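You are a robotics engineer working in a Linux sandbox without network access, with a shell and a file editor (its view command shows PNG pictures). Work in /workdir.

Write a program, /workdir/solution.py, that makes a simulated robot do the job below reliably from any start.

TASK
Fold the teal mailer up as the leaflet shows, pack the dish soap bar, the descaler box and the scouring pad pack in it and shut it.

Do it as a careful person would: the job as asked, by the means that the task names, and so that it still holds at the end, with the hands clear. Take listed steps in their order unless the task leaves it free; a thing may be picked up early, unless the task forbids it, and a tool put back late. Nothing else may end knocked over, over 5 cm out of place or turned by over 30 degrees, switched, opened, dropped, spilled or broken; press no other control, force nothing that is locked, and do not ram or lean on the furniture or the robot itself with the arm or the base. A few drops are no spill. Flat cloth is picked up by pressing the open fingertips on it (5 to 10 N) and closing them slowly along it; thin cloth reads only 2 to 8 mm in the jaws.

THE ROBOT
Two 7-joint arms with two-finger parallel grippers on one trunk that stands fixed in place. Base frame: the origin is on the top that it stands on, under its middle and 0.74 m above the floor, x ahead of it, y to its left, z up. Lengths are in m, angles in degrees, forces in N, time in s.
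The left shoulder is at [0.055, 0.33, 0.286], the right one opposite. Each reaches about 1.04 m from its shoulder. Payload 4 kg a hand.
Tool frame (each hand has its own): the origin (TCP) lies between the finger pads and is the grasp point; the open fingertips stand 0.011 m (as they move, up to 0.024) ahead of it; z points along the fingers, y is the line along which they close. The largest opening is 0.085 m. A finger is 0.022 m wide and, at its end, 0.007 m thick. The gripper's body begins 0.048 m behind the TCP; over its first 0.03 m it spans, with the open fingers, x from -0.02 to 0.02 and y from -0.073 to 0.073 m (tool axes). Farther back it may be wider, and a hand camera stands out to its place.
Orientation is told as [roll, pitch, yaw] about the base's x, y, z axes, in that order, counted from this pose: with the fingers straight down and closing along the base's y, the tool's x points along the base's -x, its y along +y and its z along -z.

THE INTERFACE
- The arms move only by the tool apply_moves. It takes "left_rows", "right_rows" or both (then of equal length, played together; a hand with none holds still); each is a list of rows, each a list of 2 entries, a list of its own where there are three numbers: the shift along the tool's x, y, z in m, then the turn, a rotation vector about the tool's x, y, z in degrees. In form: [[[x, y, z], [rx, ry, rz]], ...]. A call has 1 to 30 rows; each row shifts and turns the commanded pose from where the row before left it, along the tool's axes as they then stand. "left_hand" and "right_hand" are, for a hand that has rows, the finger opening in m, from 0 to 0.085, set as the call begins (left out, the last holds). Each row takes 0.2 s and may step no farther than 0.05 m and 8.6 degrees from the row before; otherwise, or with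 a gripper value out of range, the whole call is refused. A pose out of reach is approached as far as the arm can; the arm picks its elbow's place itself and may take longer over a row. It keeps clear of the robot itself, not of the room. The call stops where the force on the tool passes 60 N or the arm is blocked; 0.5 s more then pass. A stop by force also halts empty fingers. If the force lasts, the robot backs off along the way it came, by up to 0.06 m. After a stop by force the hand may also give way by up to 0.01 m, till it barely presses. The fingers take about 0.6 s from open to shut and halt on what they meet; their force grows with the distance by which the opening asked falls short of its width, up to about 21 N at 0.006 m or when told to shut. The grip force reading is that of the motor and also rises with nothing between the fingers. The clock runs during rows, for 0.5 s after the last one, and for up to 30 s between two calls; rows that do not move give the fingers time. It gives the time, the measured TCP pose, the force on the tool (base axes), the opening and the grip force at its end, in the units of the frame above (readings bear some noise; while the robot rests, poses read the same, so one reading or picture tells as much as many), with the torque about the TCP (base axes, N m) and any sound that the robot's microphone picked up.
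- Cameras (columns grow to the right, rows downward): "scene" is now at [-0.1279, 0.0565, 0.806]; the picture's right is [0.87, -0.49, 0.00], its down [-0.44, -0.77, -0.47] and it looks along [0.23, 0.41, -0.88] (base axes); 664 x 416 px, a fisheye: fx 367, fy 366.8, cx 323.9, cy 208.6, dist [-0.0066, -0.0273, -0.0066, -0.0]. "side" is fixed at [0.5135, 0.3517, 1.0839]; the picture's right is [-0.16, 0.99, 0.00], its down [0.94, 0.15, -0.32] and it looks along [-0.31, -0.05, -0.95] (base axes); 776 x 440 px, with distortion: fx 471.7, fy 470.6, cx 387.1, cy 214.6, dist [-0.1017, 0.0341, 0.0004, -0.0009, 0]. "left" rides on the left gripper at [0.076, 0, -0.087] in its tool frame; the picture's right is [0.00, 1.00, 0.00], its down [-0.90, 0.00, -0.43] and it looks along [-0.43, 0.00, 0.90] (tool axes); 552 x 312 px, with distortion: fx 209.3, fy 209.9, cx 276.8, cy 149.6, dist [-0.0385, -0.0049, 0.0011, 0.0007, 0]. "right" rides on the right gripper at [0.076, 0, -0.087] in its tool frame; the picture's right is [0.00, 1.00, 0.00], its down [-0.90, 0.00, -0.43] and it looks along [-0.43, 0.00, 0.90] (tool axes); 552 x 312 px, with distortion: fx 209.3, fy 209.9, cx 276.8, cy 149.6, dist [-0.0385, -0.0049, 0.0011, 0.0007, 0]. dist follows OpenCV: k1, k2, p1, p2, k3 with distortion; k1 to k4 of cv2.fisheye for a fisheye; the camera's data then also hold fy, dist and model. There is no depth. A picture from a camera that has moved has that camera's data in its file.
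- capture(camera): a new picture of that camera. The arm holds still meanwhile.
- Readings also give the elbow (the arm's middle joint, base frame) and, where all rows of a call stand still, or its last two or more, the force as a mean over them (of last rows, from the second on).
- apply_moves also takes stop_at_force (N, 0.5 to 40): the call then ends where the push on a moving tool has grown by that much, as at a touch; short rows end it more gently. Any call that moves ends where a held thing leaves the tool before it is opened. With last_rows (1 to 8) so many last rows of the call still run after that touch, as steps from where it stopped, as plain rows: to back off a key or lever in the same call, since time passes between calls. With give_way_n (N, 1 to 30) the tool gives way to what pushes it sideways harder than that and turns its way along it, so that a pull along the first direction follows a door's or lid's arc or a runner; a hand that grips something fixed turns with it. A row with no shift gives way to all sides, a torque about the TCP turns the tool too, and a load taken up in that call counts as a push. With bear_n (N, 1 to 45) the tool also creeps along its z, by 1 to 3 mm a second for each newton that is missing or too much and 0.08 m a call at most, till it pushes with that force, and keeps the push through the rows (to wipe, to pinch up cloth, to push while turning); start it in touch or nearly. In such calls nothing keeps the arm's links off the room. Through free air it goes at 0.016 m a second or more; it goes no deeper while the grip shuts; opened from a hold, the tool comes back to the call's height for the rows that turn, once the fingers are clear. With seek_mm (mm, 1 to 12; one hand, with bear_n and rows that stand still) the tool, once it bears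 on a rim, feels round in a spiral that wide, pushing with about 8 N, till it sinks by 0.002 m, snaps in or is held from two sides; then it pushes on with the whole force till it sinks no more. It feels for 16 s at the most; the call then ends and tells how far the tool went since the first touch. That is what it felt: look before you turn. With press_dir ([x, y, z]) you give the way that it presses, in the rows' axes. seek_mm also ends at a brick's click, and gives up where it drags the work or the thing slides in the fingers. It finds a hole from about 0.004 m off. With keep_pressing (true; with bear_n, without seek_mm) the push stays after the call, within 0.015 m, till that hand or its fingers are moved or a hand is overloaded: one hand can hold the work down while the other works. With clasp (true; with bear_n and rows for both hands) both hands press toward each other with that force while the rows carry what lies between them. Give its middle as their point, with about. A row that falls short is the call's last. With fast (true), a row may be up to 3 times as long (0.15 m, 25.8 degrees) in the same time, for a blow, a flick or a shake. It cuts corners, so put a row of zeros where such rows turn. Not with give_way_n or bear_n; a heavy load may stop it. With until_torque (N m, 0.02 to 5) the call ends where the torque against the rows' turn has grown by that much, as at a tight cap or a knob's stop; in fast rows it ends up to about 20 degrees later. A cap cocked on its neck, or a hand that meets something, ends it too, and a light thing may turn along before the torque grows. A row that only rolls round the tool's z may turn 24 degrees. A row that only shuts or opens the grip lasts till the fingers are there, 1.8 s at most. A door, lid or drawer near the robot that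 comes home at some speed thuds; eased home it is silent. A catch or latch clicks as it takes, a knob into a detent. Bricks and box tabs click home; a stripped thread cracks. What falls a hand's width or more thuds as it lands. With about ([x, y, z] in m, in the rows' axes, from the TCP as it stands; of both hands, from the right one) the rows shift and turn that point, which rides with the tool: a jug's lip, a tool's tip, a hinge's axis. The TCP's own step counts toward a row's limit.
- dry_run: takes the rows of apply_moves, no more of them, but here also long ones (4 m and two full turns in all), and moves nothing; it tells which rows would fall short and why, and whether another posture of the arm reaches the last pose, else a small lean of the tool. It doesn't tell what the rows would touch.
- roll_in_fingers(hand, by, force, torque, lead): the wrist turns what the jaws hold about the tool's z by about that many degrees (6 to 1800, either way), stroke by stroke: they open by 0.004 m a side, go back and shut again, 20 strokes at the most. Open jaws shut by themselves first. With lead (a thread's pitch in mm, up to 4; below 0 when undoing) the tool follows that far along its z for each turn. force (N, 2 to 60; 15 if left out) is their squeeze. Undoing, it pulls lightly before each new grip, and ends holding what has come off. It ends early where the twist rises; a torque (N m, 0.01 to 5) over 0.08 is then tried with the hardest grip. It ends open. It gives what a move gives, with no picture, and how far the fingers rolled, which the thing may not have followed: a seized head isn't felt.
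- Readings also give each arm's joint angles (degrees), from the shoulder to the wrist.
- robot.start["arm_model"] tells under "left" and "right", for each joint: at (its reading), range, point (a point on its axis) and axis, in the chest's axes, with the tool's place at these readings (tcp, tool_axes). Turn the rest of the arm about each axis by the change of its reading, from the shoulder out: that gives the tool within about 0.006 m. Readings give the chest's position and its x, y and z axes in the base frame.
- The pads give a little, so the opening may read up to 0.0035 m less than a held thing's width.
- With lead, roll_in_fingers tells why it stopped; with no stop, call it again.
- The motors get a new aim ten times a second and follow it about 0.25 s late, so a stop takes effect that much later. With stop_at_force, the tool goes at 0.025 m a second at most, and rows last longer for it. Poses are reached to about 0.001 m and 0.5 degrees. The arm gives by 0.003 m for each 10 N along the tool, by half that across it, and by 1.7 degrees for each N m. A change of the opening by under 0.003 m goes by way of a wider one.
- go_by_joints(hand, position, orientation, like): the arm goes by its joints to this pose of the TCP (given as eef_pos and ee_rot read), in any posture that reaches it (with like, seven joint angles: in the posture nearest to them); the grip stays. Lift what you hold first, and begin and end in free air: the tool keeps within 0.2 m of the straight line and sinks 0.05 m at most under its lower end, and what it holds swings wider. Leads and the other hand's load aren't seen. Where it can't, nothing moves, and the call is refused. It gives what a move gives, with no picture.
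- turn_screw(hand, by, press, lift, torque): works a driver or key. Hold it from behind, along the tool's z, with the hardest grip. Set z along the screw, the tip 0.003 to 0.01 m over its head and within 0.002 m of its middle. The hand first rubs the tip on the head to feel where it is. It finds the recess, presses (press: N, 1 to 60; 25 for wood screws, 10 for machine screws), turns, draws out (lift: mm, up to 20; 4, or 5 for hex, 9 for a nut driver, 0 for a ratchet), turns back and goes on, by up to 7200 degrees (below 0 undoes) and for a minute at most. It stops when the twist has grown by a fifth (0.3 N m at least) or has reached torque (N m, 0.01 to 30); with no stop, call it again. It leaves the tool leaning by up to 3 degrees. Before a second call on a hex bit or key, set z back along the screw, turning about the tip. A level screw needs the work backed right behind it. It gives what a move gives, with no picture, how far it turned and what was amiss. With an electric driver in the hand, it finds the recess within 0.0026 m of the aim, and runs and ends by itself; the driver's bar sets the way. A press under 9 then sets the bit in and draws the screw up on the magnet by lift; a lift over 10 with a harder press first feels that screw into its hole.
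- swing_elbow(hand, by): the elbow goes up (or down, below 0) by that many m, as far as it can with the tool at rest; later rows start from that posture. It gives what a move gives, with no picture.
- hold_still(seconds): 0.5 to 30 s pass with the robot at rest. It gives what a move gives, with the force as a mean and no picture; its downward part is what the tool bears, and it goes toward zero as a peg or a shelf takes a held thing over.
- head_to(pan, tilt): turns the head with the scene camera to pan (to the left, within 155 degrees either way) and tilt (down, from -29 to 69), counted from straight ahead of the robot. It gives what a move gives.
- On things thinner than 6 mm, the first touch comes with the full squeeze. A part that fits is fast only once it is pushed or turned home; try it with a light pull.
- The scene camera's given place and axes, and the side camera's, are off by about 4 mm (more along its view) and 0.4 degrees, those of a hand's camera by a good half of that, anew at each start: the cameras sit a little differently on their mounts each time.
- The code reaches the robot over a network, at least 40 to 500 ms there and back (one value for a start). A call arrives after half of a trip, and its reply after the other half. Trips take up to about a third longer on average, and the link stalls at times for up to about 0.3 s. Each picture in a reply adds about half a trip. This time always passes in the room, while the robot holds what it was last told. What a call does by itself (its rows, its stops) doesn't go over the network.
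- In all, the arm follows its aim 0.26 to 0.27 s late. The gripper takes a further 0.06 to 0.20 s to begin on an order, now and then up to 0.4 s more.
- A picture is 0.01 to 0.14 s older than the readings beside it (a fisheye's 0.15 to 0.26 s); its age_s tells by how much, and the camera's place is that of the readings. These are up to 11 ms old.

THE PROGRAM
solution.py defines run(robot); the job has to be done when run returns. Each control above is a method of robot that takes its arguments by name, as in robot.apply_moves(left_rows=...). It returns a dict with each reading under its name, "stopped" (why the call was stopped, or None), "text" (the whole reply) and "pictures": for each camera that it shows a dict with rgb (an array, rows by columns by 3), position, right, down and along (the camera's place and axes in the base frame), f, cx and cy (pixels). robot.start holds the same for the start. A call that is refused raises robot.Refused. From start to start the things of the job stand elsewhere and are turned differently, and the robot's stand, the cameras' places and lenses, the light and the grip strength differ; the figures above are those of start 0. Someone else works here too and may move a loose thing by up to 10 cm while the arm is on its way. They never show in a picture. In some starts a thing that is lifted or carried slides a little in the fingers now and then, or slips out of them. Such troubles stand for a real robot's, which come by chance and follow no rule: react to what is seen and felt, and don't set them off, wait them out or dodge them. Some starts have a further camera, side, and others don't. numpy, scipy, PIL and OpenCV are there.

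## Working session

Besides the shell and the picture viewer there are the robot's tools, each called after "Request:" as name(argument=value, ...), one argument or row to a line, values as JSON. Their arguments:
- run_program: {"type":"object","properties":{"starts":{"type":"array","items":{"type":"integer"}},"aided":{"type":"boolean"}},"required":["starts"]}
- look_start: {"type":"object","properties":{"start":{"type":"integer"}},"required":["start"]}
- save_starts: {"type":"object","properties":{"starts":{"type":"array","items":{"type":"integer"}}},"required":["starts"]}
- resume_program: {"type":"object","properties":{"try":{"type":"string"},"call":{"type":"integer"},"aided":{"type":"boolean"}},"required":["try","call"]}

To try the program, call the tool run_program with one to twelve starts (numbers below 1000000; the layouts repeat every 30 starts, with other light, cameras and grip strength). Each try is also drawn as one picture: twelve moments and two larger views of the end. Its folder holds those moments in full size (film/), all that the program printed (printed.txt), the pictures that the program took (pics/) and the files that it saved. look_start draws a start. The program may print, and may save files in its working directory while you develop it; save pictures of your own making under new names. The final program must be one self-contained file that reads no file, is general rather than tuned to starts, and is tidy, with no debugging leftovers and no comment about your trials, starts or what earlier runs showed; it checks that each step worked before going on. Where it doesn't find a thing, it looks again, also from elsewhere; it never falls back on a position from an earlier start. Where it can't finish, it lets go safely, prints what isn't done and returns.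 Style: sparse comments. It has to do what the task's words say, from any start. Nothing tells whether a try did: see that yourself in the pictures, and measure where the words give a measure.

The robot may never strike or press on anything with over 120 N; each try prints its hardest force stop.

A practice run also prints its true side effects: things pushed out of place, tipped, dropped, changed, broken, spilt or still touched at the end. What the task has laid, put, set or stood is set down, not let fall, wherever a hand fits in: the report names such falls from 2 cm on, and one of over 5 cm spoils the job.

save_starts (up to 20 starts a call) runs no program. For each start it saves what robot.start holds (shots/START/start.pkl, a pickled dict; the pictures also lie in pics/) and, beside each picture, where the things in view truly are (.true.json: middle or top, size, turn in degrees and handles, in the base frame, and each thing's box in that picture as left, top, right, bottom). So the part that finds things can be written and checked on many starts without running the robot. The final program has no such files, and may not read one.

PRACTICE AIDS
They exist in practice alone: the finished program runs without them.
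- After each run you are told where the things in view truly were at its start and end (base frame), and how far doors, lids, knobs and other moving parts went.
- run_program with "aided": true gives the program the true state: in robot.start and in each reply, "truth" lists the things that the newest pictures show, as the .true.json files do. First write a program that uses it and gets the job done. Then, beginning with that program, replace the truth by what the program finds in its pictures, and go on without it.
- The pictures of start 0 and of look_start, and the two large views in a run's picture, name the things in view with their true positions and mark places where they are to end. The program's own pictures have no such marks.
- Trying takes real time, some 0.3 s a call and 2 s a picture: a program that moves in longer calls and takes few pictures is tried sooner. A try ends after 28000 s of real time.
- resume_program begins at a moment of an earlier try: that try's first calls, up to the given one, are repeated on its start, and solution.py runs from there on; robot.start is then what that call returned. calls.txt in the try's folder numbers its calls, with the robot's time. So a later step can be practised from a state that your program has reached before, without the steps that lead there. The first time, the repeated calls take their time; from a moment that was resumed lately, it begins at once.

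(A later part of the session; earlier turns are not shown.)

Request:
run_program(
  starts=[92,97,102,105,107,108,113,114,117,118,98,106],
  aided=true,
)

```text
start 92: the program ran to its end; ended at 1321 s after 816 calls; force stops 0; side effects: none; picture: runs/073_start92/film.png
truly, at the start (base frame, m): teal mailer middle [0.234, -0.207, 0.002], turned 118.0 degrees; dish soap bar middle [0.278, 0.349, 0.009], turned 7.0 degrees; teal mailer inside top [0.231, -0.209, 0.003], turned 118.0 degrees; descaler box middle [0.056, 0.159, 0.008], turned -137.0 degrees; scouring pad pack middle [0.305, 0.174, 0.008], turned -138.0 degrees; teal mailer front wall middle [0.312, -0.165, 0.002], turned to -0.0 degrees (shut 90.0, open 0.0); teal mailer left front ear middle [0.365, -0.265, 0.002], turned to -0.0 degrees (shut 90.0, open 0.0); union nut middle [0.36, 0.07, 0.013], turned 92.0 degrees; teal mailer right front ear middle [0.257, -0.066, 0.002], turned to -0.0 degrees (shut 90.0, open 0.0); teal mailer left outer wall middle [0.296, -0.322, 0.002], turned to -0.0 degrees (shut 90.0, open 0.0); teal mailer left wall top middle [0.315, -0.357, 0.002], turned to 0.0 degrees (shut 90.0, open 0.0); teal mailer left inner wall middle [0.334, -0.391, 0.002], turned to 0.0 degrees (shut 90.0, open 0.0); teal mailer right outer wall middle [0.172, -0.093, 0.002], turned to -0.0 degrees (shut 90.0, open 0.0); teal mailer right wall top middle [0.153, -0.058, 0.002], turned to 0.0 degrees (shut 90.0, open 0.0); teal mailer back wall middle [0.156, -0.25, 0.002], turned to -0.0 degrees (shut 90.0, open 0.0); teal mailer left back ear middle [0.211, -0.349, 0.002], turned to 0.0 degrees (shut 90.0, open 0.0)
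truly, at the end (base frame, m): teal mailer middle [0.312, -0.301, 0.002], turned -28.0 degrees; dish soap bar middle [0.315, -0.298, 0.012], turned -117.0 degrees; teal mailer inside top [0.314, -0.298, 0.003], turned -28.0 degrees; descaler box middle [0.316, -0.3, 0.028], turned -118.0 degrees; teal mailer lid middle [0.312, -0.301, 0.072], turned to 91.7 degrees (shut 90.0, open 0.0); teal mailer right wall top middle [0.392, -0.344, 0.075], turned to 79.9 degrees (shut 90.0, open 0.0); teal mailer back wall middle [0.337, -0.256, 0.038], turned to 90.9 degrees (shut 90.0, open 0.0); union nut middle [0.36, 0.07, 0.013], turned 92.0 degrees; teal mailer left wall top middle [0.233, -0.259, 0.075], turned to 90.6 degrees (shut 90.0, open 0.0); teal mailer right lid wing middle [0.384, -0.337, 0.045], turned to 93.9 degrees (shut 90.0, open 0.0); teal mailer right back ear middle [0.405, -0.318, 0.036], turned to 89.5 degrees (shut 90.0, open 0.0); teal mailer right inner wall middle [0.388, -0.342, 0.04], turned to 99.4 degrees (shut 90.0, open 0.0); teal mailer right outer wall middle [0.395, -0.345, 0.038], turned to 89.7 degrees (shut 90.0, open 0.0); teal mailer left lid wing middle [0.243, -0.262, 0.045], turned to 94.3 degrees (shut 90.0, open 0.0); teal mailer left back ear middle [0.246, -0.234, 0.036], turned to 89.5 degrees (shut 90.0, open 0.0); teal mailer left inner wall middle [0.236, -0.261, 0.039], turned to 88.8 degrees (shut 90.0, open 0.0)
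truly, parts that move: teal mailer front wall turns from 90 (shut) to 0 (open) degrees: -0 at the start, -0 to 148.1 on the way, 89.5 at the end; teal mailer left front ear turns from 90 (shut) to 0 (open) degrees: -0 at the start, -30.3 to 157.3 on the way, 89.5 at the end; teal mailer right front ear turns from 90 (shut) to 0 (open) degrees: -0 at the start, -30.3 to 155.2 on the way, 89.5 at the end; teal mailer left outer wall turns from 90 (shut) to 0 (open) degrees: -0 at the start, -9.2 to 90 on the way, 89.6 at the end; teal mailer left wall top turns from 90 (shut) to 0 (open) degrees: 0 at the start, 0 to 97.9 on the way, 90.6 at the end; teal mailer left inner wall turns from 90 (shut) to 0 (open) degrees: 0 at the start, 0 to 107.7 on the way, 88.8 at the end; teal mailer right outer wall turns from 90 (shut) to 0 (open) degrees: -0 at the start, -0.4 to 90 on the way, 89.7 at the end; teal mailer right wall top turns from 90 (shut) to 0 (open) degrees: 0 at the start, 0 to 80.8 on the way, 79.9 at the end

start 97: the program ran to its end; ended at 1393 s after 867 calls; force stops 0; side effects: none; picture: runs/073_start97/film.png
truly, at the start (base frame, m): teal mailer middle [0.272, -0.311, 0.002], turned 67.0 degrees; dish soap bar middle [0.28, 0.279, 0.009], turned 154.0 degrees; teal mailer inside top [0.268, -0.309, 0.003], turned 67.0 degrees; descaler box middle [0.348, 0.166, 0.008], turned -38.0 degrees; scouring pad pack middle [0.224, -0.058, 0.008], turned 175.0 degrees; union nut middle [0.36, 0.07, 0.013], turned 92.0 degrees; teal mailer front wall middle [0.353, -0.345, 0.002], turned to -0.0 degrees (shut 90.0, open 0.0); teal mailer left front ear middle [0.308, -0.449, 0.002], turned to -0.0 degrees (shut 90.0, open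 0.0); teal mailer right inner wall middle [0.353, -0.118, 0.002], turned to 0.0 degrees (shut 90.0, open 0.0); teal mailer right front ear middle [0.396, -0.241, 0.002], turned to -0.0 degrees (shut 90.0, open 0.0); teal mailer right wall top middle [0.338, -0.154, 0.002], turned to 0.0 degrees (shut 90.0, open 0.0); teal mailer left outer wall middle [0.221, -0.431, 0.002], turned to -0.0 degrees (shut 90.0, open 0.0); teal mailer left wall top middle [0.206, -0.467, 0.002], turned to 0.0 degrees (shut 90.0, open 0.0); teal mailer right outer wall middle [0.322, -0.191, 0.002], turned to -0.0 degrees (shut 90.0, open 0.0); teal mailer right back ear middle [0.235, -0.173, 0.002], turned to 0.0 degrees (shut 90.0, open 0.0); teal mailer left inner wall middle [0.19, -0.503, 0.002], turned to 0.0 degrees (shut 90.0, open 0.0)
truly, at the end (base frame, m): teal mailer middle [0.346, -0.361, 0.002], turned 24.0 degrees; dish soap bar middle [0.341, -0.359, 0.012], turned 114.0 degrees; teal mailer inside top [0.345, -0.357, 0.003], turned 24.0 degrees; descaler box middle [0.343, -0.359, 0.028], turned 115.0 degrees; scouring pad pack middle [0.345, -0.358, 0.044], turned -66.0 degrees; teal mailer right wall top middle [0.428, -0.324, 0.075], turned to 86.5 degrees (shut 90.0, open 0.0); teal mailer lid middle [0.346, -0.36, 0.072], turned to 92.0 degrees (shut 90.0, open 0.0); teal mailer right lid wing middle [0.418, -0.325, 0.045], turned to 93.3 degrees (shut 90.0, open 0.0); teal mailer right back ear middle [0.416, -0.297, 0.036], turned to 89.5 degrees (shut 90.0, open 0.0); teal mailer right inner wall middle [0.425, -0.325, 0.039], turned to 92.9 degrees (shut 90.0, open 0.0); teal mailer right outer wall middle [0.431, -0.322, 0.038], turned to 89.6 degrees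 (shut 90.0, open 0.0); teal mailer back wall middle [0.325, -0.314, 0.038], turned to 90.6 degrees (shut 90.0, open 0.0); teal mailer right front ear middle [0.44, -0.35, 0.037], turned to 89.5 degrees (shut 90.0, open 0.0); teal mailer left wall top middle [0.264, -0.398, 0.075], turned to 83.5 degrees (shut 90.0, open 0.0); teal mailer tuck flap middle [0.367, -0.406, 0.037], turned to 87.6 degrees (shut 90.0, open 0.0); teal mailer front wall middle [0.368, -0.409, 0.038], turned to 89.8 degrees (shut 90.0, open 0.0)
truly, parts that move: teal mailer front wall turns from 90 (shut) to 0 (open) degrees: -0 at the start, -0 to 148.6 on the way, 89.8 at the end; teal mailer left front ear turns from 90 (shut) to 0 (open) degrees: -0 at the start, -32.6 to 157.1 on the way, 89.5 at the end; teal mailer right inner wall turns from 90 (shut) to 0 (open) degrees: 0 at the start, 0 to 122.6 on the way, 92.9 at the end; teal mailer right front ear turns from 90 (shut) to 0 (open) degrees: -0 at the start, -32.6 to 153.5 on the way, 89.5 at the end; teal mailer right wall top turns from 90 (shut) to 0 (open) degrees: 0 at the start, 0 to 88.5 on the way, 86.5 at the end; teal mailer left outer wall turns from 90 (shut) to 0 (open) degrees: -0 at the start, -5.3 to 90.3 on the way, 89.6 at the end; teal mailer left wall top turns from 90 (shut) to 0 (open) degrees: 0 at the start, 0 to 98.1 on the way, 83.5 at the end; teal mailer right outer wall turns from 90 (shut) to 0 (open) degrees: -0 at the start, -0.5 to 90.3 on the way, 89.6 at the end

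start 102: the program ran to its end; ended at 1314 s after 816 calls; force stops 0; side effects: none; picture: runs/073_start102/film.png
truly, at the start (base frame, m): teal mailer middle [0.242, -0.378, 0.002], turned 89.0 degrees; dish soap bar middle [0.295, 0.245, 0.009], turned 89.0 degrees; teal mailer inside top [0.238, -0.378, 0.003], turned 89.0 degrees; descaler box middle [0.193, 0.245, 0.008], turned 43.0 degrees; scouring pad pack middle [0.268, 0.035, 0.008], turned 113.0 degrees; union nut middle [0.36, 0.07, 0.013], turned 92.0 degrees; teal mailer front wall middle [0.331, -0.379, 0.002], turned to -0.0 degrees (shut 90.0, open 0.0); teal mailer right inner wall middle [0.246, -0.169, 0.002], turned to 0.0 degrees (shut 90.0, open 0.0); teal mailer left front ear middle [0.328, -0.492, 0.002], turned to -0.0 degrees (shut 90.0, open 0.0); teal mailer right front ear middle [0.332, -0.266, 0.002], turned to -0.0 degrees (shut 90.0, open 0.0); teal mailer right wall top middle [0.245, -0.208, 0.002], turned to 0.0 degrees (shut 90.0, open 0.0); teal mailer right outer wall middle [0.245, -0.248, 0.002], turned to -0.0 degrees (shut 90.0, open 0.0); teal mailer left outer wall middle [0.24, -0.508, 0.002], turned to -0.0 degrees (shut 90.0, open 0.0); teal mailer left wall top middle [0.24, -0.547, 0.002], turned to 0.0 degrees (shut 90.0, open 0.0); teal mailer left inner wall middle [0.239, -0.587, 0.002], turned to 0.0 degrees (shut 90.0, open 0.0); teal mailer back wall middle [0.153, -0.376, 0.002], turned to -0.0 degrees (shut 90.0, open 0.0)
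truly, at the end (base frame, m): teal mailer middle [0.305, -0.322, 0.002], turned -31.0 degrees; dish soap bar middle [0.308, -0.314, 0.012], turned 59.0 degrees; teal mailer inside top [0.307, -0.318, 0.003], turned -31.0 degrees; descaler box middle [0.309, -0.32, 0.028], turned 59.0 degrees; scouring pad pack middle [0.307, -0.318, 0.044], turned 59.0 degrees; teal mailer lid middle [0.305, -0.321, 0.072], turned to 92.0 degrees (shut 90.0, open 0.0); teal mailer right wall top middle [0.382, -0.368, 0.075], turned to 85.2 degrees (shut 90.0, open 0.0); teal mailer back wall middle [0.332, -0.277, 0.038], turned to 90.6 degrees (shut 90.0, open 0.0); union nut middle [0.36, 0.07, 0.013], turned 92.0 degrees; teal mailer left wall top middle [0.227, -0.275, 0.075], turned to 83.7 degrees (shut 90.0, open 0.0); teal mailer right lid wing middle [0.375, -0.361, 0.045], turned to 92.9 degrees (shut 90.0, open 0.0); teal mailer right back ear middle [0.397, -0.343, 0.036], turned to 89.5 degrees (shut 90.0, open 0.0); teal mailer right inner wall middle [0.379, -0.366, 0.039], turned to 94.2 degrees (shut 90.0, open 0.0); teal mailer left lid wing middle [0.237, -0.278, 0.045], turned to 93.5 degrees (shut 90.0, open 0.0); teal mailer right outer wall middle [0.385, -0.37, 0.038], turned to 89.6 degrees (shut 90.0, open 0.0); teal mailer left back ear middle [0.242, -0.251, 0.036], turned to 89.5 degrees (shut 90.0, open 0.0)
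truly, parts that move: teal mailer front wall turns from 90 (shut) to 0 (open) degrees: -0 at the start, -0 to 148.3 on the way, 89.8 at the end; teal mailer right inner wall turns from 90 (shut) to 0 (open) degrees: 0 at the start, 0 to 122.6 on the way, 94.2 at the end; teal mailer left front ear turns from 90 (shut) to 0 (open) degrees: -0 at the start, -31.3 to 151.2 on the way, 89.5 at the end; teal mailer right front ear turns from 90 (shut) to 0 (open) degrees: -0 at the start, -31.3 to 153.9 on the way, 89.5 at the end; teal mailer right wall top turns from 90 (shut) to 0 (open) degrees: 0 at the start, 0 to 87.4 on the way, 85.2 at the end; teal mailer right outer wall turns from 90 (shut) to 0 (open) degrees: -0 at the start, -0 to 90.3 on the way, 89.6 at the end; teal mailer left outer wall turns from 90 (shut) to 0 (open) degrees: -0 at the start, -3.9 to 89.9 on the way, 89.6 at the end; teal mailer left wall top turns from 90 (shut) to 0 (open) degrees: 0 at the start, 0 to 98.2 on the way, 83.7 at the end

start 105: the program ran to its end; ended at 1626 s after 811 calls; force stops 0; side effects: none; picture: runs/073_start105/film.png
truly, at the start (base frame, m): teal mailer middle [0.228, -0.289, 0.002], turned 69.0 degrees; dish soap bar middle [0.17, 0.286, 0.009], turned -18.0 degrees; teal mailer inside top [0.224, -0.288, 0.003], turned 69.0 degrees; descaler box middle [0.308, 0.231, 0.008], turned -173.0 degrees; scouring pad pack middle [0.186, 0.004, 0.008], turned 14.0 degrees; teal mailer right front ear middle [0.35, -0.215, 0.002], turned to -0.0 degrees (shut 90.0, open 0.0); teal mailer front wall middle [0.31, -0.321, 0.002], turned to -0.0 degrees (shut 90.0, open 0.0); teal mailer right outer wall middle [0.274, -0.168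, 0.002], turned to -0.0 degrees (shut 90.0, open 0.0); teal mailer left front ear middle [0.269, -0.427, 0.002], turned to -0.0 degrees (shut 90.0, open 0.0); teal mailer right wall top middle [0.289, -0.131, 0.002], turned to 0.0 degrees (shut 90.0, open 0.0); union nut middle [0.31, 0.12, 0.013], turned 92.0 degrees; teal mailer right inner wall middle [0.303, -0.094, 0.002], turned to 0.0 degrees (shut 90.0, open 0.0); teal mailer left outer wall middle [0.181, -0.411, 0.002], turned to -0.0 degrees (shut 90.0, open 0.0); teal mailer right back ear middle [0.187, -0.152, 0.002], turned to 0.0 degrees (shut 90.0, open 0.0); teal mailer back wall middle [0.144, -0.257, 0.002], turned to -0.0 degrees (shut 90.0, open 0.0); teal mailer left wall top middle [0.167, -0.448, 0.002], turned to 0.0 degrees (shut 90.0, open 0.0)
truly, at the end (base frame, m): teal mailer middle [0.318, -0.323, 0.002], turned 27.0 degrees; dish soap bar middle [0.311, -0.318, 0.012], turned -63.0 degrees; teal mailer inside top [0.316, -0.32, 0.003], turned 27.0 degrees; descaler box middle [0.315, -0.322, 0.028], turned 117.0 degrees; scouring pad pack middle [0.318, -0.32, 0.044], turned 116.0 degrees; teal mailer right wall top middle [0.398, -0.282, 0.075], turned to 79.9 degrees (shut 90.0, open 0.0); teal mailer lid middle [0.317, -0.322, 0.072], turned to 92.3 degrees (shut 90.0, open 0.0); teal mailer right lid wing middle [0.388, -0.284, 0.045], turned to 94.2 degrees (shut 90.0, open 0.0); teal mailer right back ear middle [0.385, -0.257, 0.036], turned to 89.5 degrees (shut 90.0, open 0.0); teal mailer right inner wall middle [0.395, -0.284, 0.04], turned to 99.4 degrees (shut 90.0, open 0.0); teal mailer right outer wall middle [0.401, -0.281, 0.038], turned to 89.7 degrees (shut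 90.0, open 0.0); teal mailer back wall middle [0.294, -0.277, 0.038], turned to 90.3 degrees (shut 90.0, open 0.0); teal mailer right front ear middle [0.411, -0.308, 0.037], turned to 89.5 degrees (shut 90.0, open 0.0); teal mailer left wall top middle [0.238, -0.365, 0.074], turned to 92.5 degrees (shut 90.0, open 0.0); teal mailer tuck flap middle [0.34, -0.367, 0.037], turned to 87.3 degrees (shut 90.0, open 0.0); teal mailer front wall middle [0.342, -0.37, 0.038], turned to 90.1 degrees (shut 90.0, open 0.0)
truly, parts that move: teal mailer right front ear turns from 90 (shut) to 0 (open) degrees: -0 at the start, -33.5 to 153.8 on the way, 89.5 at the end; teal mailer front wall turns from 90 (shut) to 0 (open) degrees: -0 at the start, -0 to 148.8 on the way, 90.1 at the end; teal mailer right outer wall turns from 90 (shut) to 0 (open) degrees: -0 at the start, -0.2 to 90 on the way, 89.7 at the end; teal mailer left front ear turns from 90 (shut) to 0 (open) degrees: -0 at the start, -33.5 to 157.7 on the way, 89.5 at the end; teal mailer right wall top turns from 90 (shut) to 0 (open) degrees: 0 at the start, 0 to 81.8 on the way, 79.9 at the end; teal mailer right inner wall turns from 90 (shut) to 0 (open) degrees: 0 at the start, 0 to 111.7 on the way, 99.4 at the end; teal mailer left outer wall turns from 90 (shut) to 0 (open) degrees: -0 at the start, -6.2 to 90.3 on the way, 89.6 at the end; teal mailer right back ear turns from 90 (shut) to 0 (open) degrees: 0 at the start, -21.5 to 150.6 on the way, 89.5 at the end

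start 107: the program ran to its end; ended at 1275 s after 789 calls; force stops 0; side effects: parcel descaler was dropped, not set down; descaler box was let fall 12 cm into its place; picture: runs/073_start107/film.png
truly, at the start (base frame, m): teal mailer middle [0.307, -0.368, 0.002], turned 79.0 degrees; dish soap bar middle [0.266, 0.182, 0.009], turned -126.0 degrees; teal mailer inside top [0.303, -0.367, 0.003], turned 79.0 degrees; descaler box middle [0.149, 0.18, 0.008], turned -142.0 degrees; scouring pad pack middle [0.121, -0.036, 0.008], turned -91.0 degrees; union nut middle [0.36, 0.07, 0.013], turned 92.0 degrees; teal mailer front wall middle [0.395, -0.384, 0.002], turned to -0.0 degrees (shut 90.0, open 0.0); teal mailer right inner wall middle [0.346, -0.163, 0.002], turned to 0.0 degrees (shut 90.0, open 0.0); teal mailer left front ear middle [0.372, -0.495, 0.002], turned to -0.0 degrees (shut 90.0, open 0.0); teal mailer left outer wall middle [0.283, -0.496, 0.002], turned to -0.0 degrees (shut 90.0, open 0.0); teal mailer right wall top middle [0.339, -0.201, 0.002], turned to 0.0 degrees (shut 90.0, open 0.0); teal mailer left wall top middle [0.276, -0.535, 0.002], turned to 0.0 degrees (shut 90.0, open 0.0); teal mailer right front ear middle [0.415, -0.273, 0.002], turned to -0.0 degrees (shut 90.0, open 0.0); teal mailer right outer wall middle [0.332, -0.24, 0.002], turned to -0.0 degrees (shut 90.0, open 0.0); teal mailer left inner wall middle [0.268, -0.573, 0.002], turned to 0.0 degrees (shut 90.0, open 0.0); teal mailer back wall middle [0.22, -0.351, 0.002], turned to -0.0 degrees (shut 90.0, open 0.0)
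truly, at the end (base frame, m): teal mailer middle [0.285, -0.211, 0.002], turned -58.0 degrees; dish soap bar middle [0.29, -0.209, 0.012], turned -148.0 degrees; descaler box middle [0.288, -0.212, 0.028], turned 33.0 degrees; scouring pad pack middle [0.289, -0.21, 0.044], turned -148.0 degrees; teal mailer back wall middle [0.329, -0.184, 0.038], turned to 90.6 degrees (shut 90.0, open 0.0); teal mailer lid middle [0.285, -0.211, 0.072], turned to 92.0 degrees (shut 90.0, open 0.0); teal mailer left wall top middle [0.236, -0.135, 0.075], turned to 79.6 degrees (shut 90.0, open 0.0); teal mailer left back ear middle [0.261, -0.12, 0.036], turned to 89.5 degrees (shut 90.0, open 0.0); teal mailer left lid wing middle [0.244, -0.142, 0.045], turned to 94.1 degrees (shut 90.0, open 0.0); union nut middle [0.36, 0.07, 0.013], turned 92.0 degrees; teal mailer right wall top middle [0.333, -0.288, 0.075], turned to 80.7 degrees (shut 90.0, open 0.0); teal mailer left inner wall middle [0.238, -0.138, 0.04], turned to 99.7 degrees (shut 90.0, open 0.0); teal mailer left outer wall middle [0.235, -0.132, 0.038], turned to 89.7 degrees (shut 90.0, open 0.0); teal mailer right back ear middle [0.357, -0.272, 0.036], turned to 89.5 degrees (shut 90.0, open 0.0); teal mailer right lid wing middle [0.33, -0.277, 0.045], turned to 94.4 degrees (shut 90.0, open 0.0); teal mailer right inner wall middle [0.331, -0.284, 0.04], turned to 98.7 degrees (shut 90.0, open 0.0)
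truly, parts that move: teal mailer front wall turns from 90 (shut) to 0 (open) degrees: -0 at the start, -0 to 148.2 on the way, 89.8 at the end; teal mailer right inner wall turns from 90 (shut) to 0 (open) degrees: 0 at the start, 0 to 110.1 on the way, 98.7 at the end; teal mailer left front ear turns from 90 (shut) to 0 (open) degrees: -0 at the start, -30.8 to 153.9 on the way, 89.5 at the end; teal mailer left outer wall turns from 90 (shut) to 0 (open) degrees: -0 at the start, -3.9 to 90 on the way, 89.7 at the end; teal mailer right wall top turns from 90 (shut) to 0 (open) degrees: 0 at the start, 0 to 97.9 on the way, 80.7 at the end; teal mailer left wall top turns from 90 (shut) to 0 (open) degrees: 0 at the start, 0 to 81.3 on the way, 79.6 at the end; teal mailer right front ear turns from 90 (shut) to 0 (open) degrees: -0 at the start, -30.8 to 155 on the way, 89.5 at the end; teal mailer right outer wall turns from 90 (shut) to 0 (open) degrees: -0 at the start, -0 to 90 on the way, 89.7 at the end

start 108: the program ran to its end; ended at 1380 s after 845 calls; force stops 0; side effects: none; picture: runs/073_start108/film.png
truly, at the start (base frame, m): teal mailer middle [0.283, -0.284, 0.002], turned 101.0 degrees; dish soap bar middle [0.165, 0.195, 0.009], turned -26.0 degrees; teal mailer inside top [0.279, -0.284, 0.003], turned 101.0 degrees; descaler box middle [0.338, 0.188, 0.008], turned 160.0 degrees; scouring pad pack middle [0.287, 0.065, 0.008], turned -80.0 degrees; union nut middle [0.36, 0.07, 0.013], turned 92.0 degrees; teal mailer front wall middle [0.37, -0.267, 0.002], turned to -0.0 degrees (shut 90.0, open 0.0); teal mailer left front ear middle [0.39, -0.379, 0.002], turned to -0.0 degrees (shut 90.0, open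 0.0); teal mailer right front ear middle [0.348, -0.156, 0.002], turned to -0.0 degrees (shut 90.0, open 0.0); teal mailer right inner wall middle [0.245, -0.078, 0.002], turned to 0.0 degrees (shut 90.0, open 0.0); teal mailer left outer wall middle [0.307, -0.411, 0.002], turned to -0.0 degrees (shut 90.0, open 0.0); teal mailer right wall top middle [0.252, -0.117, 0.002], turned to 0.0 degrees (shut 90.0, open 0.0); teal mailer left wall top middle [0.314, -0.451, 0.002], turned to 0.0 degrees (shut 90.0, open 0.0); teal mailer left inner wall middle [0.321, -0.489, 0.002], turned to 0.0 degrees (shut 90.0, open 0.0); teal mailer right outer wall middle [0.259, -0.156, 0.002], turned to -0.0 degrees (shut 90.0, open 0.0); teal mailer back wall middle [0.195, -0.3, 0.002], turned to -0.0 degrees (shut 90.0, open 0.0)
truly, at the end (base frame, m): teal mailer middle [0.309, -0.259, 0.002], turned -53.0 degrees; dish soap bar middle [0.316, -0.257, 0.012], turned -142.0 degrees; teal mailer inside top [0.312, -0.256, 0.003], turned -53.0 degrees; descaler box middle [0.311, -0.257, 0.028], turned 37.0 degrees; scouring pad pack middle [0.313, -0.255, 0.044], turned -143.0 degrees; teal mailer back wall middle [0.35, -0.227, 0.038], turned to 90.5 degrees (shut 90.0, open 0.0); teal mailer lid middle [0.309, -0.258, 0.072], turned to 92.1 degrees (shut 90.0, open 0.0); teal mailer left wall top middle [0.254, -0.187, 0.075], turned to 84.0 degrees (shut 90.0, open 0.0); teal mailer left back ear middle [0.277, -0.169, 0.036], turned to 89.5 degrees (shut 90.0, open 0.0); teal mailer right wall top middle [0.363, -0.33, 0.075], turned to 79.6 degrees (shut 90.0, open 0.0); teal mailer left lid wing middle [0.263, -0.193, 0.045], turned to 94.5 degrees (shut 90.0, open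 0.0); teal mailer left inner wall middle [0.256, -0.19, 0.039], turned to 95.4 degrees (shut 90.0, open 0.0); teal mailer right back ear middle [0.386, -0.313, 0.036], turned to 89.5 degrees (shut 90.0, open 0.0); teal mailer left outer wall middle [0.252, -0.184, 0.038], turned to 89.7 degrees (shut 90.0, open 0.0); teal mailer right lid wing middle [0.36, -0.321, 0.045], turned to 93.8 degrees (shut 90.0, open 0.0); teal mailer right inner wall middle [0.361, -0.327, 0.04], turned to 99.7 degrees (shut 90.0, open 0.0)
truly, parts that move: teal mailer front wall turns from 90 (shut) to 0 (open) degrees: -0 at the start, -0 to 148.6 on the way, 89.9 at the end; teal mailer left front ear turns from 90 (shut) to 0 (open) degrees: -0 at the start, -32.6 to 157.8 on the way, 89.5 at the end; teal mailer right front ear turns from 90 (shut) to 0 (open) degrees: -0 at the start, -32.6 to 157.1 on the way, 89.5 at the end; teal mailer right inner wall turns from 90 (shut) to 0 (open) degrees: 0 at the start, 0 to 115.1 on the way, 99.7 at the end; teal mailer left outer wall turns from 90 (shut) to 0 (open) degrees: -0 at the start, -5.6 to 90.3 on the way, 89.7 at the end; teal mailer right wall top turns from 90 (shut) to 0 (open) degrees: 0 at the start, 0 to 81.6 on the way, 79.6 at the end; teal mailer left wall top turns from 90 (shut) to 0 (open) degrees: 0 at the start, 0 to 98.2 on the way, 84 at the end; teal mailer left inner wall turns from 90 (shut) to 0 (open) degrees: 0 at the start, 0 to 109.7 on the way, 95.4 at the end

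start 113: the program ran to its end; ended at 1327 s after 801 calls; force stops 0; side effects: none; picture: runs/073_start113/film.png
truly, at the start (base frame, m): teal mailer middle [0.255, -0.343, 0.002], turned 57.0 degrees; dish soap bar middle [0.226, 0.392, 0.009], turned 136.0 degrees; teal mailer inside top [0.251, -0.34, 0.003], turned 57.0 degrees; descaler box middle [0.104, 0.167, 0.008], turned 104.0 degrees; scouring pad pack middle [0.228, -0.029, 0.008], turned -127.0 degrees; teal mailer front wall middle [0.329, -0.391, 0.002], turned to -0.0 degrees (shut 90.0, open 0.0); teal mailer left front ear middle [0.266, -0.485, 0.002], turned to -0.0 degrees (shut 90.0, open 0.0); teal mailer right front ear middle [0.39, -0.295, 0.002], turned to -0.0 degrees (shut 90.0, open 0.0); union nut middle [0.31, 0.12, 0.013], turned 92.0 degrees; teal mailer left outer wall middle [0.184, -0.452, 0.002], turned to -0.0 degrees (shut 90.0, open 0.0); teal mailer right outer wall middle [0.325, -0.234, 0.002], turned to -0.0 degrees (shut 90.0, open 0.0); teal mailer left wall top middle [0.162, -0.485, 0.002], turned to 0.0 degrees (shut 90.0, open 0.0); teal mailer right wall top middle [0.347, -0.2, 0.002], turned to 0.0 degrees (shut 90.0, open 0.0); teal mailer right inner wall middle [0.369, -0.167, 0.002], turned to 0.0 degrees (shut 90.0, open 0.0); teal mailer left inner wall middle [0.141, -0.518, 0.002], turned to 0.0 degrees (shut 90.0, open 0.0); teal mailer back wall middle [0.18, -0.294, 0.002], turned to -0.0 degrees (shut 90.0, open 0.0)
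truly, at the end (base frame, m): teal mailer middle [0.292, -0.311, 0.002], turned 20.0 degrees; dish soap bar middle [0.286, -0.306, 0.012], turned 111.0 degrees; teal mailer inside top [0.29, -0.307, 0.003], turned 20.0 degrees; descaler box middle [0.289, -0.309, 0.028], turned 110.0 degrees; scouring pad pack middle [0.29, -0.306, 0.044], turned 110.0 degrees; teal mailer right wall top middle [0.377, -0.281, 0.075], turned to 80.0 degrees (shut 90.0, open 0.0); teal mailer lid middle [0.292, -0.311, 0.073], turned to 91.1 degrees (shut 90.0, open 0.0); teal mailer right lid wing middle [0.367, -0.282, 0.046], turned to 92.2 degrees (shut 90.0, open 0.0); teal mailer right back ear middle [0.367, -0.254, 0.036], turned to 89.5 degrees (shut 90.0, open 0.0); teal mailer right inner wall middle [0.373, -0.282, 0.04], turned to 99.3 degrees (shut 90.0, open 0.0); teal mailer back wall middle [0.274, -0.262, 0.038], turned to 91.0 degrees (shut 90.0, open 0.0); teal mailer right outer wall middle [0.38, -0.28, 0.038], turned to 89.7 degrees (shut 90.0, open 0.0); teal mailer right front ear middle [0.386, -0.309, 0.037], turned to 89.5 degrees (shut 90.0, open 0.0); teal mailer left wall top middle [0.207, -0.341, 0.075], turned to 80.4 degrees (shut 90.0, open 0.0); teal mailer tuck flap middle [0.308, -0.358, 0.038], turned to 88.5 degrees (shut 90.0, open 0.0); teal mailer front wall middle [0.309, -0.361, 0.038], turned to 89.3 degrees (shut 90.0, open 0.0)
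truly, parts that move: teal mailer front wall turns from 90 (shut) to 0 (open) degrees: -0 at the start, -0 to 148.8 on the way, 89.3 at the end; teal mailer left front ear turns from 90 (shut) to 0 (open) degrees: -0 at the start, -33.7 to 157.4 on the way, 89.5 at the end; teal mailer right front ear turns from 90 (shut) to 0 (open) degrees: -0 at the start, -33.7 to 155.4 on the way, 89.5 at the end; teal mailer left outer wall turns from 90 (shut) to 0 (open) degrees: -0 at the start, -3.9 to 90.3 on the way, 89.7 at the end; teal mailer right outer wall turns from 90 (shut) to 0 (open) degrees: -0 at the start, -0 to 90.3 on the way, 89.7 at the end; teal mailer left wall top turns from 90 (shut) to 0 (open) degrees: 0 at the start, 0 to 98.1 on the way, 80.4 at the end; teal mailer right wall top turns from 90 (shut) to 0 (open) degrees: 0 at the start, 0 to 81.8 on the way, 80 at the end; teal mailer right inner wall turns from 90 (shut) to 0 (open) degrees: 0 at the start, 0 to 110.5 on the way, 99.3 at the end

start 114: the program ran to its end; ended at 201 s after 158 calls; force stops 0; side effects: none; picture: runs/073_start114/film.png
truly, at the start (base frame, m): teal mailer middle [0.206, -0.15, 0.002], turned 108.0 degrees; dish soap bar middle [0.008, 0.476, 0.009], turned 107.0 degrees; teal mailer inside top [0.202, -0.151, 0.003], turned 108.0 degrees; descaler box middle [0.205, 0.62, 0.008], turned -66.0 degrees; scouring pad pack middle [0.096, 0.174, 0.008], turned 172.0 degrees; teal mailer right front ear middle [0.254, -0.015, 0.002], turned to -0.0 degrees (shut 90.0, open 0.0); teal mailer front wall middle [0.29, -0.122, 0.002], turned to -0.0 degrees (shut 90.0, open 0.0); teal mailer right outer wall middle [0.165, -0.026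, 0.002], turned to -0.0 degrees (shut 90.0, open 0.0); teal mailer right wall top middle [0.153, 0.012, 0.002], turned to 0.0 degrees (shut 90.0, open 0.0); teal mailer right inner wall middle [0.14, 0.049, 0.002], turned to 0.0 degrees (shut 90.0, open 0.0); union nut middle [0.31, 0.32, 0.013], turned 92.0 degrees; teal mailer left front ear middle [0.325, -0.23, 0.002], turned to -0.0 degrees (shut 90.0, open 0.0); teal mailer right back ear middle [0.087, -0.07, 0.002], turned to 0.0 degrees (shut 90.0, open 0.0); teal mailer back wall middle [0.121, -0.178, 0.002], turned to -0.0 degrees (shut 90.0, open 0.0); teal mailer left outer wall middle [0.247, -0.273, 0.002], turned to -0.0 degrees (shut 90.0, open 0.0)
truly, at the end (base frame, m): teal mailer middle [0.303, -0.15, 0.002], turned 110.0 degrees; dish soap bar middle [0.008, 0.476, 0.009], turned 107.0 degrees; teal mailer inside top [0.299, -0.152, 0.003], turned 110.0 degrees; descaler box middle [0.205, 0.62, 0.008], turned -66.0 degrees; scouring pad pack middle [0.096, 0.174, 0.008], turned 172.0 degrees; teal mailer right front ear middle [0.347, -0.014, 0.002], turned to 0.0 degrees (shut 90.0, open 0.0); teal mailer front wall middle [0.387, -0.12, 0.002], turned to 0.1 degrees (shut 90.0, open 0.0); teal mailer right outer wall middle [0.259, -0.028, 0.002], turned to 0.0 degrees (shut 90.0, open 0.0); teal mailer right wall top middle [0.246, 0.01, 0.002], turned to 0.0 degrees (shut 90.0, open 0.0); teal mailer left lid wing middle [0.175, -0.312, 0.002], turned to 0.0 degrees (shut 90.0, open 0.0); teal mailer right inner wall middle [0.232, 0.046, 0.002], turned to 0.0 degrees (shut 90.0, open 0.0); teal mailer lid middle [0.137, -0.21, 0.002], turned to -0.0 degrees (shut 90.0, open 0.0);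 teal mailer tuck flap middle [0.058, -0.238, 0.002], turned to 0.0 degrees (shut 90.0, open 0.0); teal mailer left back ear middle [0.259, -0.286, 0.002], turned to 0.0 degrees (shut 90.0, open 0.0); teal mailer back wall middle [0.219, -0.18, 0.002], turned to 0.0 degrees (shut 90.0, open 0.0); teal mailer left front ear middle [0.424, -0.227, 0.002], turned to 0.0 degrees (shut 90.0, open 0.0)
truly, parts that move: teal mailer right front ear turns from 90 (shut) to 0 (open) degrees: -0 at the start, -0 to -0 on the way, 0 at the end; teal mailer front wall turns from 90 (shut) to 0 (open) degrees: -0 at the start, -0 to 0.1 on the way, 0.1 at the end; teal mailer right outer wall turns from 90 (shut) to 0 (open) degrees: -0 at the start, -0 to 0.1 on the way, 0 at the end; teal mailer right wall top turns from 90 (shut) to 0 (open) degrees: 0 at the start, 0 to 0 on the way, 0 at the end; teal mailer right inner wall turns from 90 (shut) to 0 (open) degrees: 0 at the start, 0 to 0 on the way, 0 at the end; teal mailer left front ear turns from 90 (shut) to 0 (open) degrees: -0 at the start, -0 to -0 on the way, 0 at the end; teal mailer right back ear turns from 90 (shut) to 0 (open) degrees: 0 at the start, 0 to 0.1 on the way, 0.1 at the end; teal mailer back wall turns from 90 (shut) to 0 (open) degrees: -0 at the start, -0 to -0 on the way, 0 at the end

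start 117: the program ran to its end; ended at 1770 s after 836 calls; force stops 0; side effects: none; picture: runs/073_start117/film.png
truly, at the start (base frame, m): teal mailer middle [0.263, -0.261, 0.002], turned 113.0 degrees; dish soap bar middle [0.314, 0.228, 0.009], turned 26.0 degrees; teal mailer inside top [0.26, -0.262, 0.003], turned 113.0 degrees; descaler box middle [0.155, 0.209, 0.008], turned 157.0 degrees; scouring pad pack middle [0.193, 0.086, 0.008], turned -6.0 degrees; union nut middle [0.36, 0.07, 0.013], turned 92.0 degrees; teal mailer left front ear middle [0.388, -0.331, 0.002], turned to -0.0 degrees (shut 90.0, open 0.0); teal mailer front wall middle [0.345, -0.226, 0.002], turned to -0.0 degrees (shut 90.0, open 0.0); teal mailer left outer wall middle [0.314, -0.38, 0.002], turned to -0.0 degrees (shut 90.0, open 0.0); teal mailer left wall top middle [0.33, -0.417, 0.002], turned to 0.0 degrees (shut 90.0, open 0.0); teal mailer right front ear middle [0.3, -0.122, 0.002], turned to -0.0 degrees (shut 90.0, open 0.0); teal mailer left inner wall middle [0.345, -0.453, 0.002], turned to 0.0 degrees (shut 90.0, open 0.0); teal mailer left back ear middle [0.227, -0.399, 0.002], turned to 0.0 degrees (shut 90.0, open 0.0); teal mailer right outer wall middle [0.213, -0.141, 0.002], turned to -0.0 degrees (shut 90.0, open 0.0); teal mailer back wall middle [0.181, -0.296, 0.002], turned to -0.0 degrees (shut 90.0, open 0.0); teal mailer right wall top middle [0.197, -0.104, 0.002], turned to 0.0 degrees (shut 90.0, open 0.0)
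truly, at the end (base frame, m): teal mailer middle [0.356, -0.322, 0.002], turned 25.0 degrees; dish soap bar middle [0.354, -0.315, 0.012], turned 115.0 degrees; teal mailer inside top [0.354, -0.319, 0.003], turned 25.0 degrees; scouring pad pack middle [0.353, -0.318, 0.044], turned -65.0 degrees; teal mailer right wall top middle [0.437, -0.284, 0.075], turned to 79.8 degrees (shut 90.0, open 0.0); teal mailer lid middle [0.356, -0.322, 0.073], turned to 91.1 degrees (shut 90.0, open 0.0); teal mailer right lid wing middle [0.427, -0.286, 0.046], turned to 94.6 degrees (shut 90.0, open 0.0); teal mailer right back ear middle [0.425, -0.258, 0.036], turned to 89.5 degrees (shut 90.0, open 0.0); teal mailer right inner wall middle [0.434, -0.285, 0.04], turned to 99.5 degrees (shut 90.0, open 0.0); teal mailer right outer wall middle [0.44, -0.282, 0.038], turned to 89.7 degrees (shut 90.0, open 0.0); teal mailer back wall middle [0.334, -0.275, 0.038], turned to 91.0 degrees (shut 90.0, open 0.0); teal mailer right front ear middle [0.45, -0.311, 0.037], turned to 89.5 degrees (shut 90.0, open 0.0); teal mailer left wall top middle [0.274, -0.361, 0.075], turned to 90.5 degrees (shut 90.0, open 0.0); teal mailer tuck flap middle [0.377, -0.368, 0.038], turned to 88.6 degrees (shut 90.0, open 0.0); teal mailer front wall middle [0.379, -0.37, 0.038], turned to 89.3 degrees (shut 90.0, open 0.0); teal mailer left lid wing middle [0.283, -0.355, 0.046], turned to 94.4 degrees (shut 90.0, open 0.0)
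truly, parts that move: teal mailer left front ear turns from 90 (shut) to 0 (open) degrees: -0 at the start, -32.7 to 157.5 on the way, 89.5 at the end; teal mailer front wall turns from 90 (shut) to 0 (open) degrees: -0 at the start, -0 to 148.6 on the way, 89.3 at the end; teal mailer left outer wall turns from 90 (shut) to 0 (open) degrees: -0 at the start, -8 to 90.3 on the way, 89.6 at the end; teal mailer left wall top turns from 90 (shut) to 0 (open) degrees: 0 at the start, 0 to 98.1 on the way, 90.5 at the end; teal mailer right front ear turns from 90 (shut) to 0 (open) degrees: -0 at the start, -32.7 to 156.6 on the way, 89.5 at the end; teal mailer left inner wall turns from 90 (shut) to 0 (open) degrees: 0 at the start, 0 to 110.2 on the way, 88.8 at the end; teal mailer left back ear turns from 90 (shut) to 0 (open) degrees: 0 at the start, -23.1 to 160 on the way, 89.4 at the end; teal mailer right outer wall turns from 90 (shut) to 0 (open) degrees: -0 at the start, -0.2 to 90.3 on the way, 89.7 at the end

start 118: the program ran to its end; ended at 1389 s after 818 calls; force stops 0; side effects: none; picture: runs/073_start118/film.png
truly, at the start (base frame, m): teal mailer middle [0.214, -0.317, 0.002], turned 66.0 degrees; dish soap bar middle [0.22, 0.154, 0.009], turned 66.0 degrees; teal mailer inside top [0.21, -0.315, 0.003], turned 66.0 degrees; descaler box middle [0.303, 0.36, 0.008], turned 166.0 degrees; scouring pad pack middle [0.169, 0.355, 0.008], turned -5.0 degrees; union nut middle [0.31, 0.12, 0.013], turned 92.0 degrees; teal mailer right front ear middle [0.34, -0.249, 0.002], turned to -0.0 degrees (shut 90.0, open 0.0); teal mailer right inner wall middle [0.299, -0.126, 0.002], turned to 0.0 degrees (shut 90.0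, open 0.0); teal mailer right wall top middle [0.283, -0.161, 0.002], turned to 0.0 degrees (shut 90.0, open 0.0); teal mailer right outer wall middle [0.267, -0.198, 0.002], turned to -0.0 degrees (shut 90.0, open 0.0); teal mailer front wall middle [0.295, -0.353, 0.002], turned to -0.0 degrees (shut 90.0, open 0.0); teal mailer right back ear middle [0.18, -0.177, 0.002], turned to 0.0 degrees (shut 90.0, open 0.0)
truly, at the end (base frame, m): teal mailer middle [0.319, -0.324, 0.002], turned 27.0 degrees; dish soap bar middle [0.314, -0.325, 0.012], turned -64.0 degrees; teal mailer inside top [0.317, -0.32, 0.003], turned 27.0 degrees; descaler box middle [0.318, -0.321, 0.028], turned -63.0 degrees; scouring pad pack middle [0.313, -0.325, 0.044], turned -65.0 degrees; teal mailer right wall top middle [0.399, -0.284, 0.075], turned to 83.6 degrees (shut 90.0, open 0.0); teal mailer lid middle [0.318, -0.323, 0.072], turned to 92.1 degrees (shut 90.0, open 0.0); teal mailer right lid wing middle [0.389, -0.285, 0.045], turned to 93.8 degrees (shut 90.0, open 0.0); teal mailer right back ear middle [0.386, -0.258, 0.036], turned to 89.5 degrees (shut 90.0, open 0.0); teal mailer right inner wall middle [0.396, -0.285, 0.039], turned to 95.8 degrees (shut 90.0, open 0.0); teal mailer right outer wall middle [0.402, -0.282, 0.038], turned to 89.7 degrees (shut 90.0, open 0.0); teal mailer back wall middle [0.295, -0.277, 0.038], turned to 90.5 degrees (shut 90.0, open 0.0); teal mailer right front ear middle [0.412, -0.31, 0.037], turned to 89.5 degrees (shut 90.0, open 0.0); teal mailer left wall top middle [0.238, -0.365, 0.075], turned to 83.8 degrees (shut 90.0, open 0.0); teal mailer tuck flap middle [0.341, -0.368, 0.037], turned to 87.5 degrees (shut 90.0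, open 0.0); teal mailer front wall middle [0.342, -0.371, 0.038], turned to 89.9 degrees (shut 90.0, open 0.0)
truly, parts that move: teal mailer right front ear turns from 90 (shut) to 0 (open) degrees: -0 at the start, -31.7 to 153.3 on the way, 89.5 at the end; teal mailer right inner wall turns from 90 (shut) to 0 (open) degrees: 0 at the start, 0 to 110.4 on the way, 95.8 at the end; teal mailer right wall top turns from 90 (shut) to 0 (open) degrees: 0 at the start, 0 to 85.2 on the way, 83.6 at the end; teal mailer right outer wall turns from 90 (shut) to 0 (open) degrees: -0 at the start, -0 to 90.3 on the way, 89.7 at the end; teal mailer front wall turns from 90 (shut) to 0 (open) degrees: -0 at the start, -0 to 148.3 on the way, 89.9 at the end; teal mailer right back ear turns from 90 (shut) to 0 (open) degrees: 0 at the start, -20.7 to 149.7 on the way, 89.5 at the end; teal mailer left front ear turns from 90 (shut) to 0 (open) degrees: -0 at the start, -31.7 to 156.1 on the way, 89.5 at the end; teal mailer back wall turns from 90 (shut) to 0 (open) degrees: -0 at the start, -0.1 to 146 on the way, 90.5 at the end

start 98: the program ran to its end; ended at 1403 s after 853 calls; force stops 0; side effects: none; picture: runs/073_start98/film.png
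truly, at the start (base frame, m): teal mailer middle [0.044, -0.149, 0.002], turned 61.0 degrees; dish soap bar middle [0.304, 0.32, 0.009], turned -23.0 degrees; teal mailer inside top [0.04, -0.147, 0.003], turned 61.0 degrees; descaler box middle [0.286, 0.103, 0.008], turned 42.0 degrees; scouring pad pack middle [0.207, 0.23, 0.008], turned -132.0 degrees; union nut middle [0.375, 0.007, 0.013], turned 47.0 degrees; teal mailer right front ear middle [0.175, -0.093, 0.002], turned to -0.0 degrees (shut 90.0, open 0.0); teal mailer right inner wall middle [0.146, 0.033, 0.002], turned to 0.0 degrees (shut 90.0, open 0.0); teal mailer right wall top middle [0.127, -0.001, 0.002], turned to 0.0 degrees (shut 90.0, open 0.0); teal mailer front wall middle [0.121, -0.192, 0.002], turned to 0.0 degrees (shut 90.0, open 0.0); teal mailer right outer wall middle [0.107, -0.035, 0.002], turned to -0.0 degrees (shut 90.0, open 0.0)
truly, at the end (base frame, m): teal mailer middle [0.234, -0.057, 0.002], turned -98.0 degrees; dish soap bar middle [0.242, -0.056, 0.012], turned -7.0 degrees; teal mailer inside top [0.237, -0.057, 0.003], turned -98.0 degrees; descaler box middle [0.237, -0.056, 0.028], turned 172.0 degrees; scouring pad pack middle [0.239, -0.057, 0.044], turned -8.0 degrees; teal mailer right wall top middle [0.221, -0.146, 0.075], turned to 80.4 degrees (shut 90.0, open 0.0); teal mailer lid middle [0.234, -0.057, 0.072], turned to 91.9 degrees (shut 90.0, open 0.0); teal mailer back wall middle [0.285, -0.064, 0.038], turned to 90.7 degrees (shut 90.0, open 0.0); teal mailer right back ear middle [0.25, -0.15, 0.036], turned to 89.5 degrees (shut 90.0, open 0.0); teal mailer right inner wall middle [0.222, -0.142, 0.04], turned to 98.9 degrees (shut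 90.0, open 0.0); teal mailer left wall top middle [0.246, 0.032, 0.075], turned to 79.2 degrees (shut 90.0, open 0.0); teal mailer right outer wall middle [0.221, -0.15, 0.038], turned to 89.7 degrees (shut 90.0, open 0.0); teal mailer right front ear middle [0.192, -0.142, 0.037], turned to 89.5 degrees (shut 90.0, open 0.0); teal mailer left lid wing middle [0.247, 0.023, 0.045], turned to 91.4 degrees (shut 90.0, open 0.0); teal mailer left back ear middle [0.274, 0.029, 0.036], turned to 89.5 degrees (shut 90.0, open 0.0); teal mailer tuck flap middle [0.184, -0.05, 0.037], turned to 87.7 degrees (shut 90.0, open 0.0)
truly, parts that move: teal mailer right front ear turns from 90 (shut) to 0 (open) degrees: -0 at the start, -30.6 to 156.2 on the way, 89.5 at the end; teal mailer right inner wall turns from 90 (shut) to 0 (open) degrees: 0 at the start, 0 to 100.2 on the way, 98.9 at the end; teal mailer right wall top turns from 90 (shut) to 0 (open) degrees: 0 at the start, 0 to 98.1 on the way, 80.4 at the end; teal mailer front wall turns from 90 (shut) to 0 (open) degrees: 0 at the start, 0 to 148.1 on the way, 89.7 at the end; teal mailer right outer wall turns from 90 (shut) to 0 (open) degrees: -0 at the start, -1 to 90.3 on the way, 89.7 at the end; teal mailer right back ear turns from 90 (shut) to 0 (open) degrees: -0 at the start, -6.1 to 164.5 on the way, 89.5 at the end; teal mailer back wall turns from 90 (shut) to 0 (open) degrees: 0 at the start, -0.1 to 145.9 on the way, 90.7 at the end; teal mailer left front ear turns from 90 (shut) to 0 (open) degrees: -0 at the start, -30.6 to 157.5 on the way, 89.5 at the end

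start 106: the program ran to its end; ended at 1425 s after 867 calls; force stops 0; side effects: none; picture: runs/073_start106/film.png
truly, at the start (base frame, m): teal mailer middle [0.106, -0.12, 0.002], turned 50.0 degrees; dish soap bar middle [0.097, 0.098, 0.01], turned -8.0 degrees; teal mailer inside top [0.103, -0.117, 0.003], turned 50.0 degrees; descaler box middle [0.47, 0.266, 0.008], turned -131.0 degrees; scouring pad pack middle [0.292, 0.259, 0.008], turned 127.0 degrees; union nut middle [0.375, 0.007, 0.013], turned 47.0 degrees; teal mailer right front ear middle [0.246, -0.089, 0.002], turned to -0.0 degrees (shut 90.0, open 0.0); teal mailer right inner wall middle [0.241, 0.04, 0.002], turned to 0.0 degrees (shut 90.0, open 0.0); teal mailer right wall top middle [0.215, 0.01, 0.002], turned to 0.0 degrees (shut 90.0, open 0.0); teal mailer right outer wall middle [0.19, -0.02, 0.002], turned to -0.0 degrees (shut 90.0, open 0.0); teal mailer front wall middle [0.174, -0.177, 0.002], turned to -0.0 degrees (shut 90.0, open 0.0); teal mailer right back ear middle [0.112, 0.023, 0.002], turned to 0.0 degrees (shut 90.0, open 0.0)
truly, at the end (base frame, m): teal mailer middle [0.231, -0.041, 0.002], turned -102.0 degrees; dish soap bar middle [0.237, -0.041, 0.012], turned -14.0 degrees; teal mailer inside top [0.235, -0.041, 0.003], turned -102.0 degrees; descaler box middle [0.234, -0.041, 0.028], turned 168.0 degrees; scouring pad pack middle [0.236, -0.043, 0.044], turned 168.0 degrees; teal mailer right wall top middle [0.212, -0.129, 0.075], turned to 79.9 degrees (shut 90.0, open 0.0); teal mailer lid middle [0.232, -0.041, 0.072], turned to 92.4 degrees (shut 90.0, open 0.0); teal mailer back wall middle [0.282, -0.051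, 0.038], turned to 90.3 degrees (shut 90.0, open 0.0); teal mailer right lid wing middle [0.218, -0.12, 0.045], turned to 92.8 degrees (shut 90.0, open 0.0); teal mailer right back ear middle [0.241, -0.135, 0.036], turned to 89.5 degrees (shut 90.0, open 0.0); teal mailer left wall top middle [0.25, 0.048, 0.075], turned to 78.3 degrees (shut 90.0, open 0.0); teal mailer right inner wall middle [0.213, -0.125, 0.04], turned to 99.5 degrees (shut 90.0, open 0.0); teal mailer right outer wall middle [0.212, -0.132, 0.038], turned to 89.7 degrees (shut 90.0, open 0.0); teal mailer right front ear middle [0.184, -0.123, 0.037], turned to 89.5 degrees (shut 90.0, open 0.0); teal mailer left lid wing middle [0.251, 0.038, 0.045], turned to 93.2 degrees (shut 90.0, open 0.0); union nut middle [0.375, 0.007, 0.013], turned 47.0 degrees
truly, parts that move: teal mailer right front ear turns from 90 (shut) to 0 (open) degrees: -0 at the start, -31.6 to 156.4 on the way, 89.5 at the end; teal mailer right inner wall turns from 90 (shut) to 0 (open) degrees: 0 at the start, 0 to 109.3 on the way, 99.5 at the end; teal mailer right wall top turns from 90 (shut) to 0 (open) degrees: 0 at the start, 0 to 98.1 on the way, 79.9 at the end; teal mailer right outer wall turns from 90 (shut) to 0 (open) degrees: -0 at the start, -1 to 90.3 on the way, 89.7 at the end; teal mailer front wall turns from 90 (shut) to 0 (open) degrees: -0 at the start, -0 to 148.3 on the way, 90.2 at the end; teal mailer right back ear turns from 90 (shut) to 0 (open) degrees: 0 at the start, -21 to 161.4 on the way, 89.5 at the end; teal mailer back wall turns from 90 (shut) to 0 (open) degrees: -0 at the start, -0 to 145.9 on the way, 90.3 at the end; teal mailer right lid wing turns from 90 (shut) to 0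 (open) degrees: -0 at the start, -0.4 to 165.5 on the way, 92.8 at the end
```

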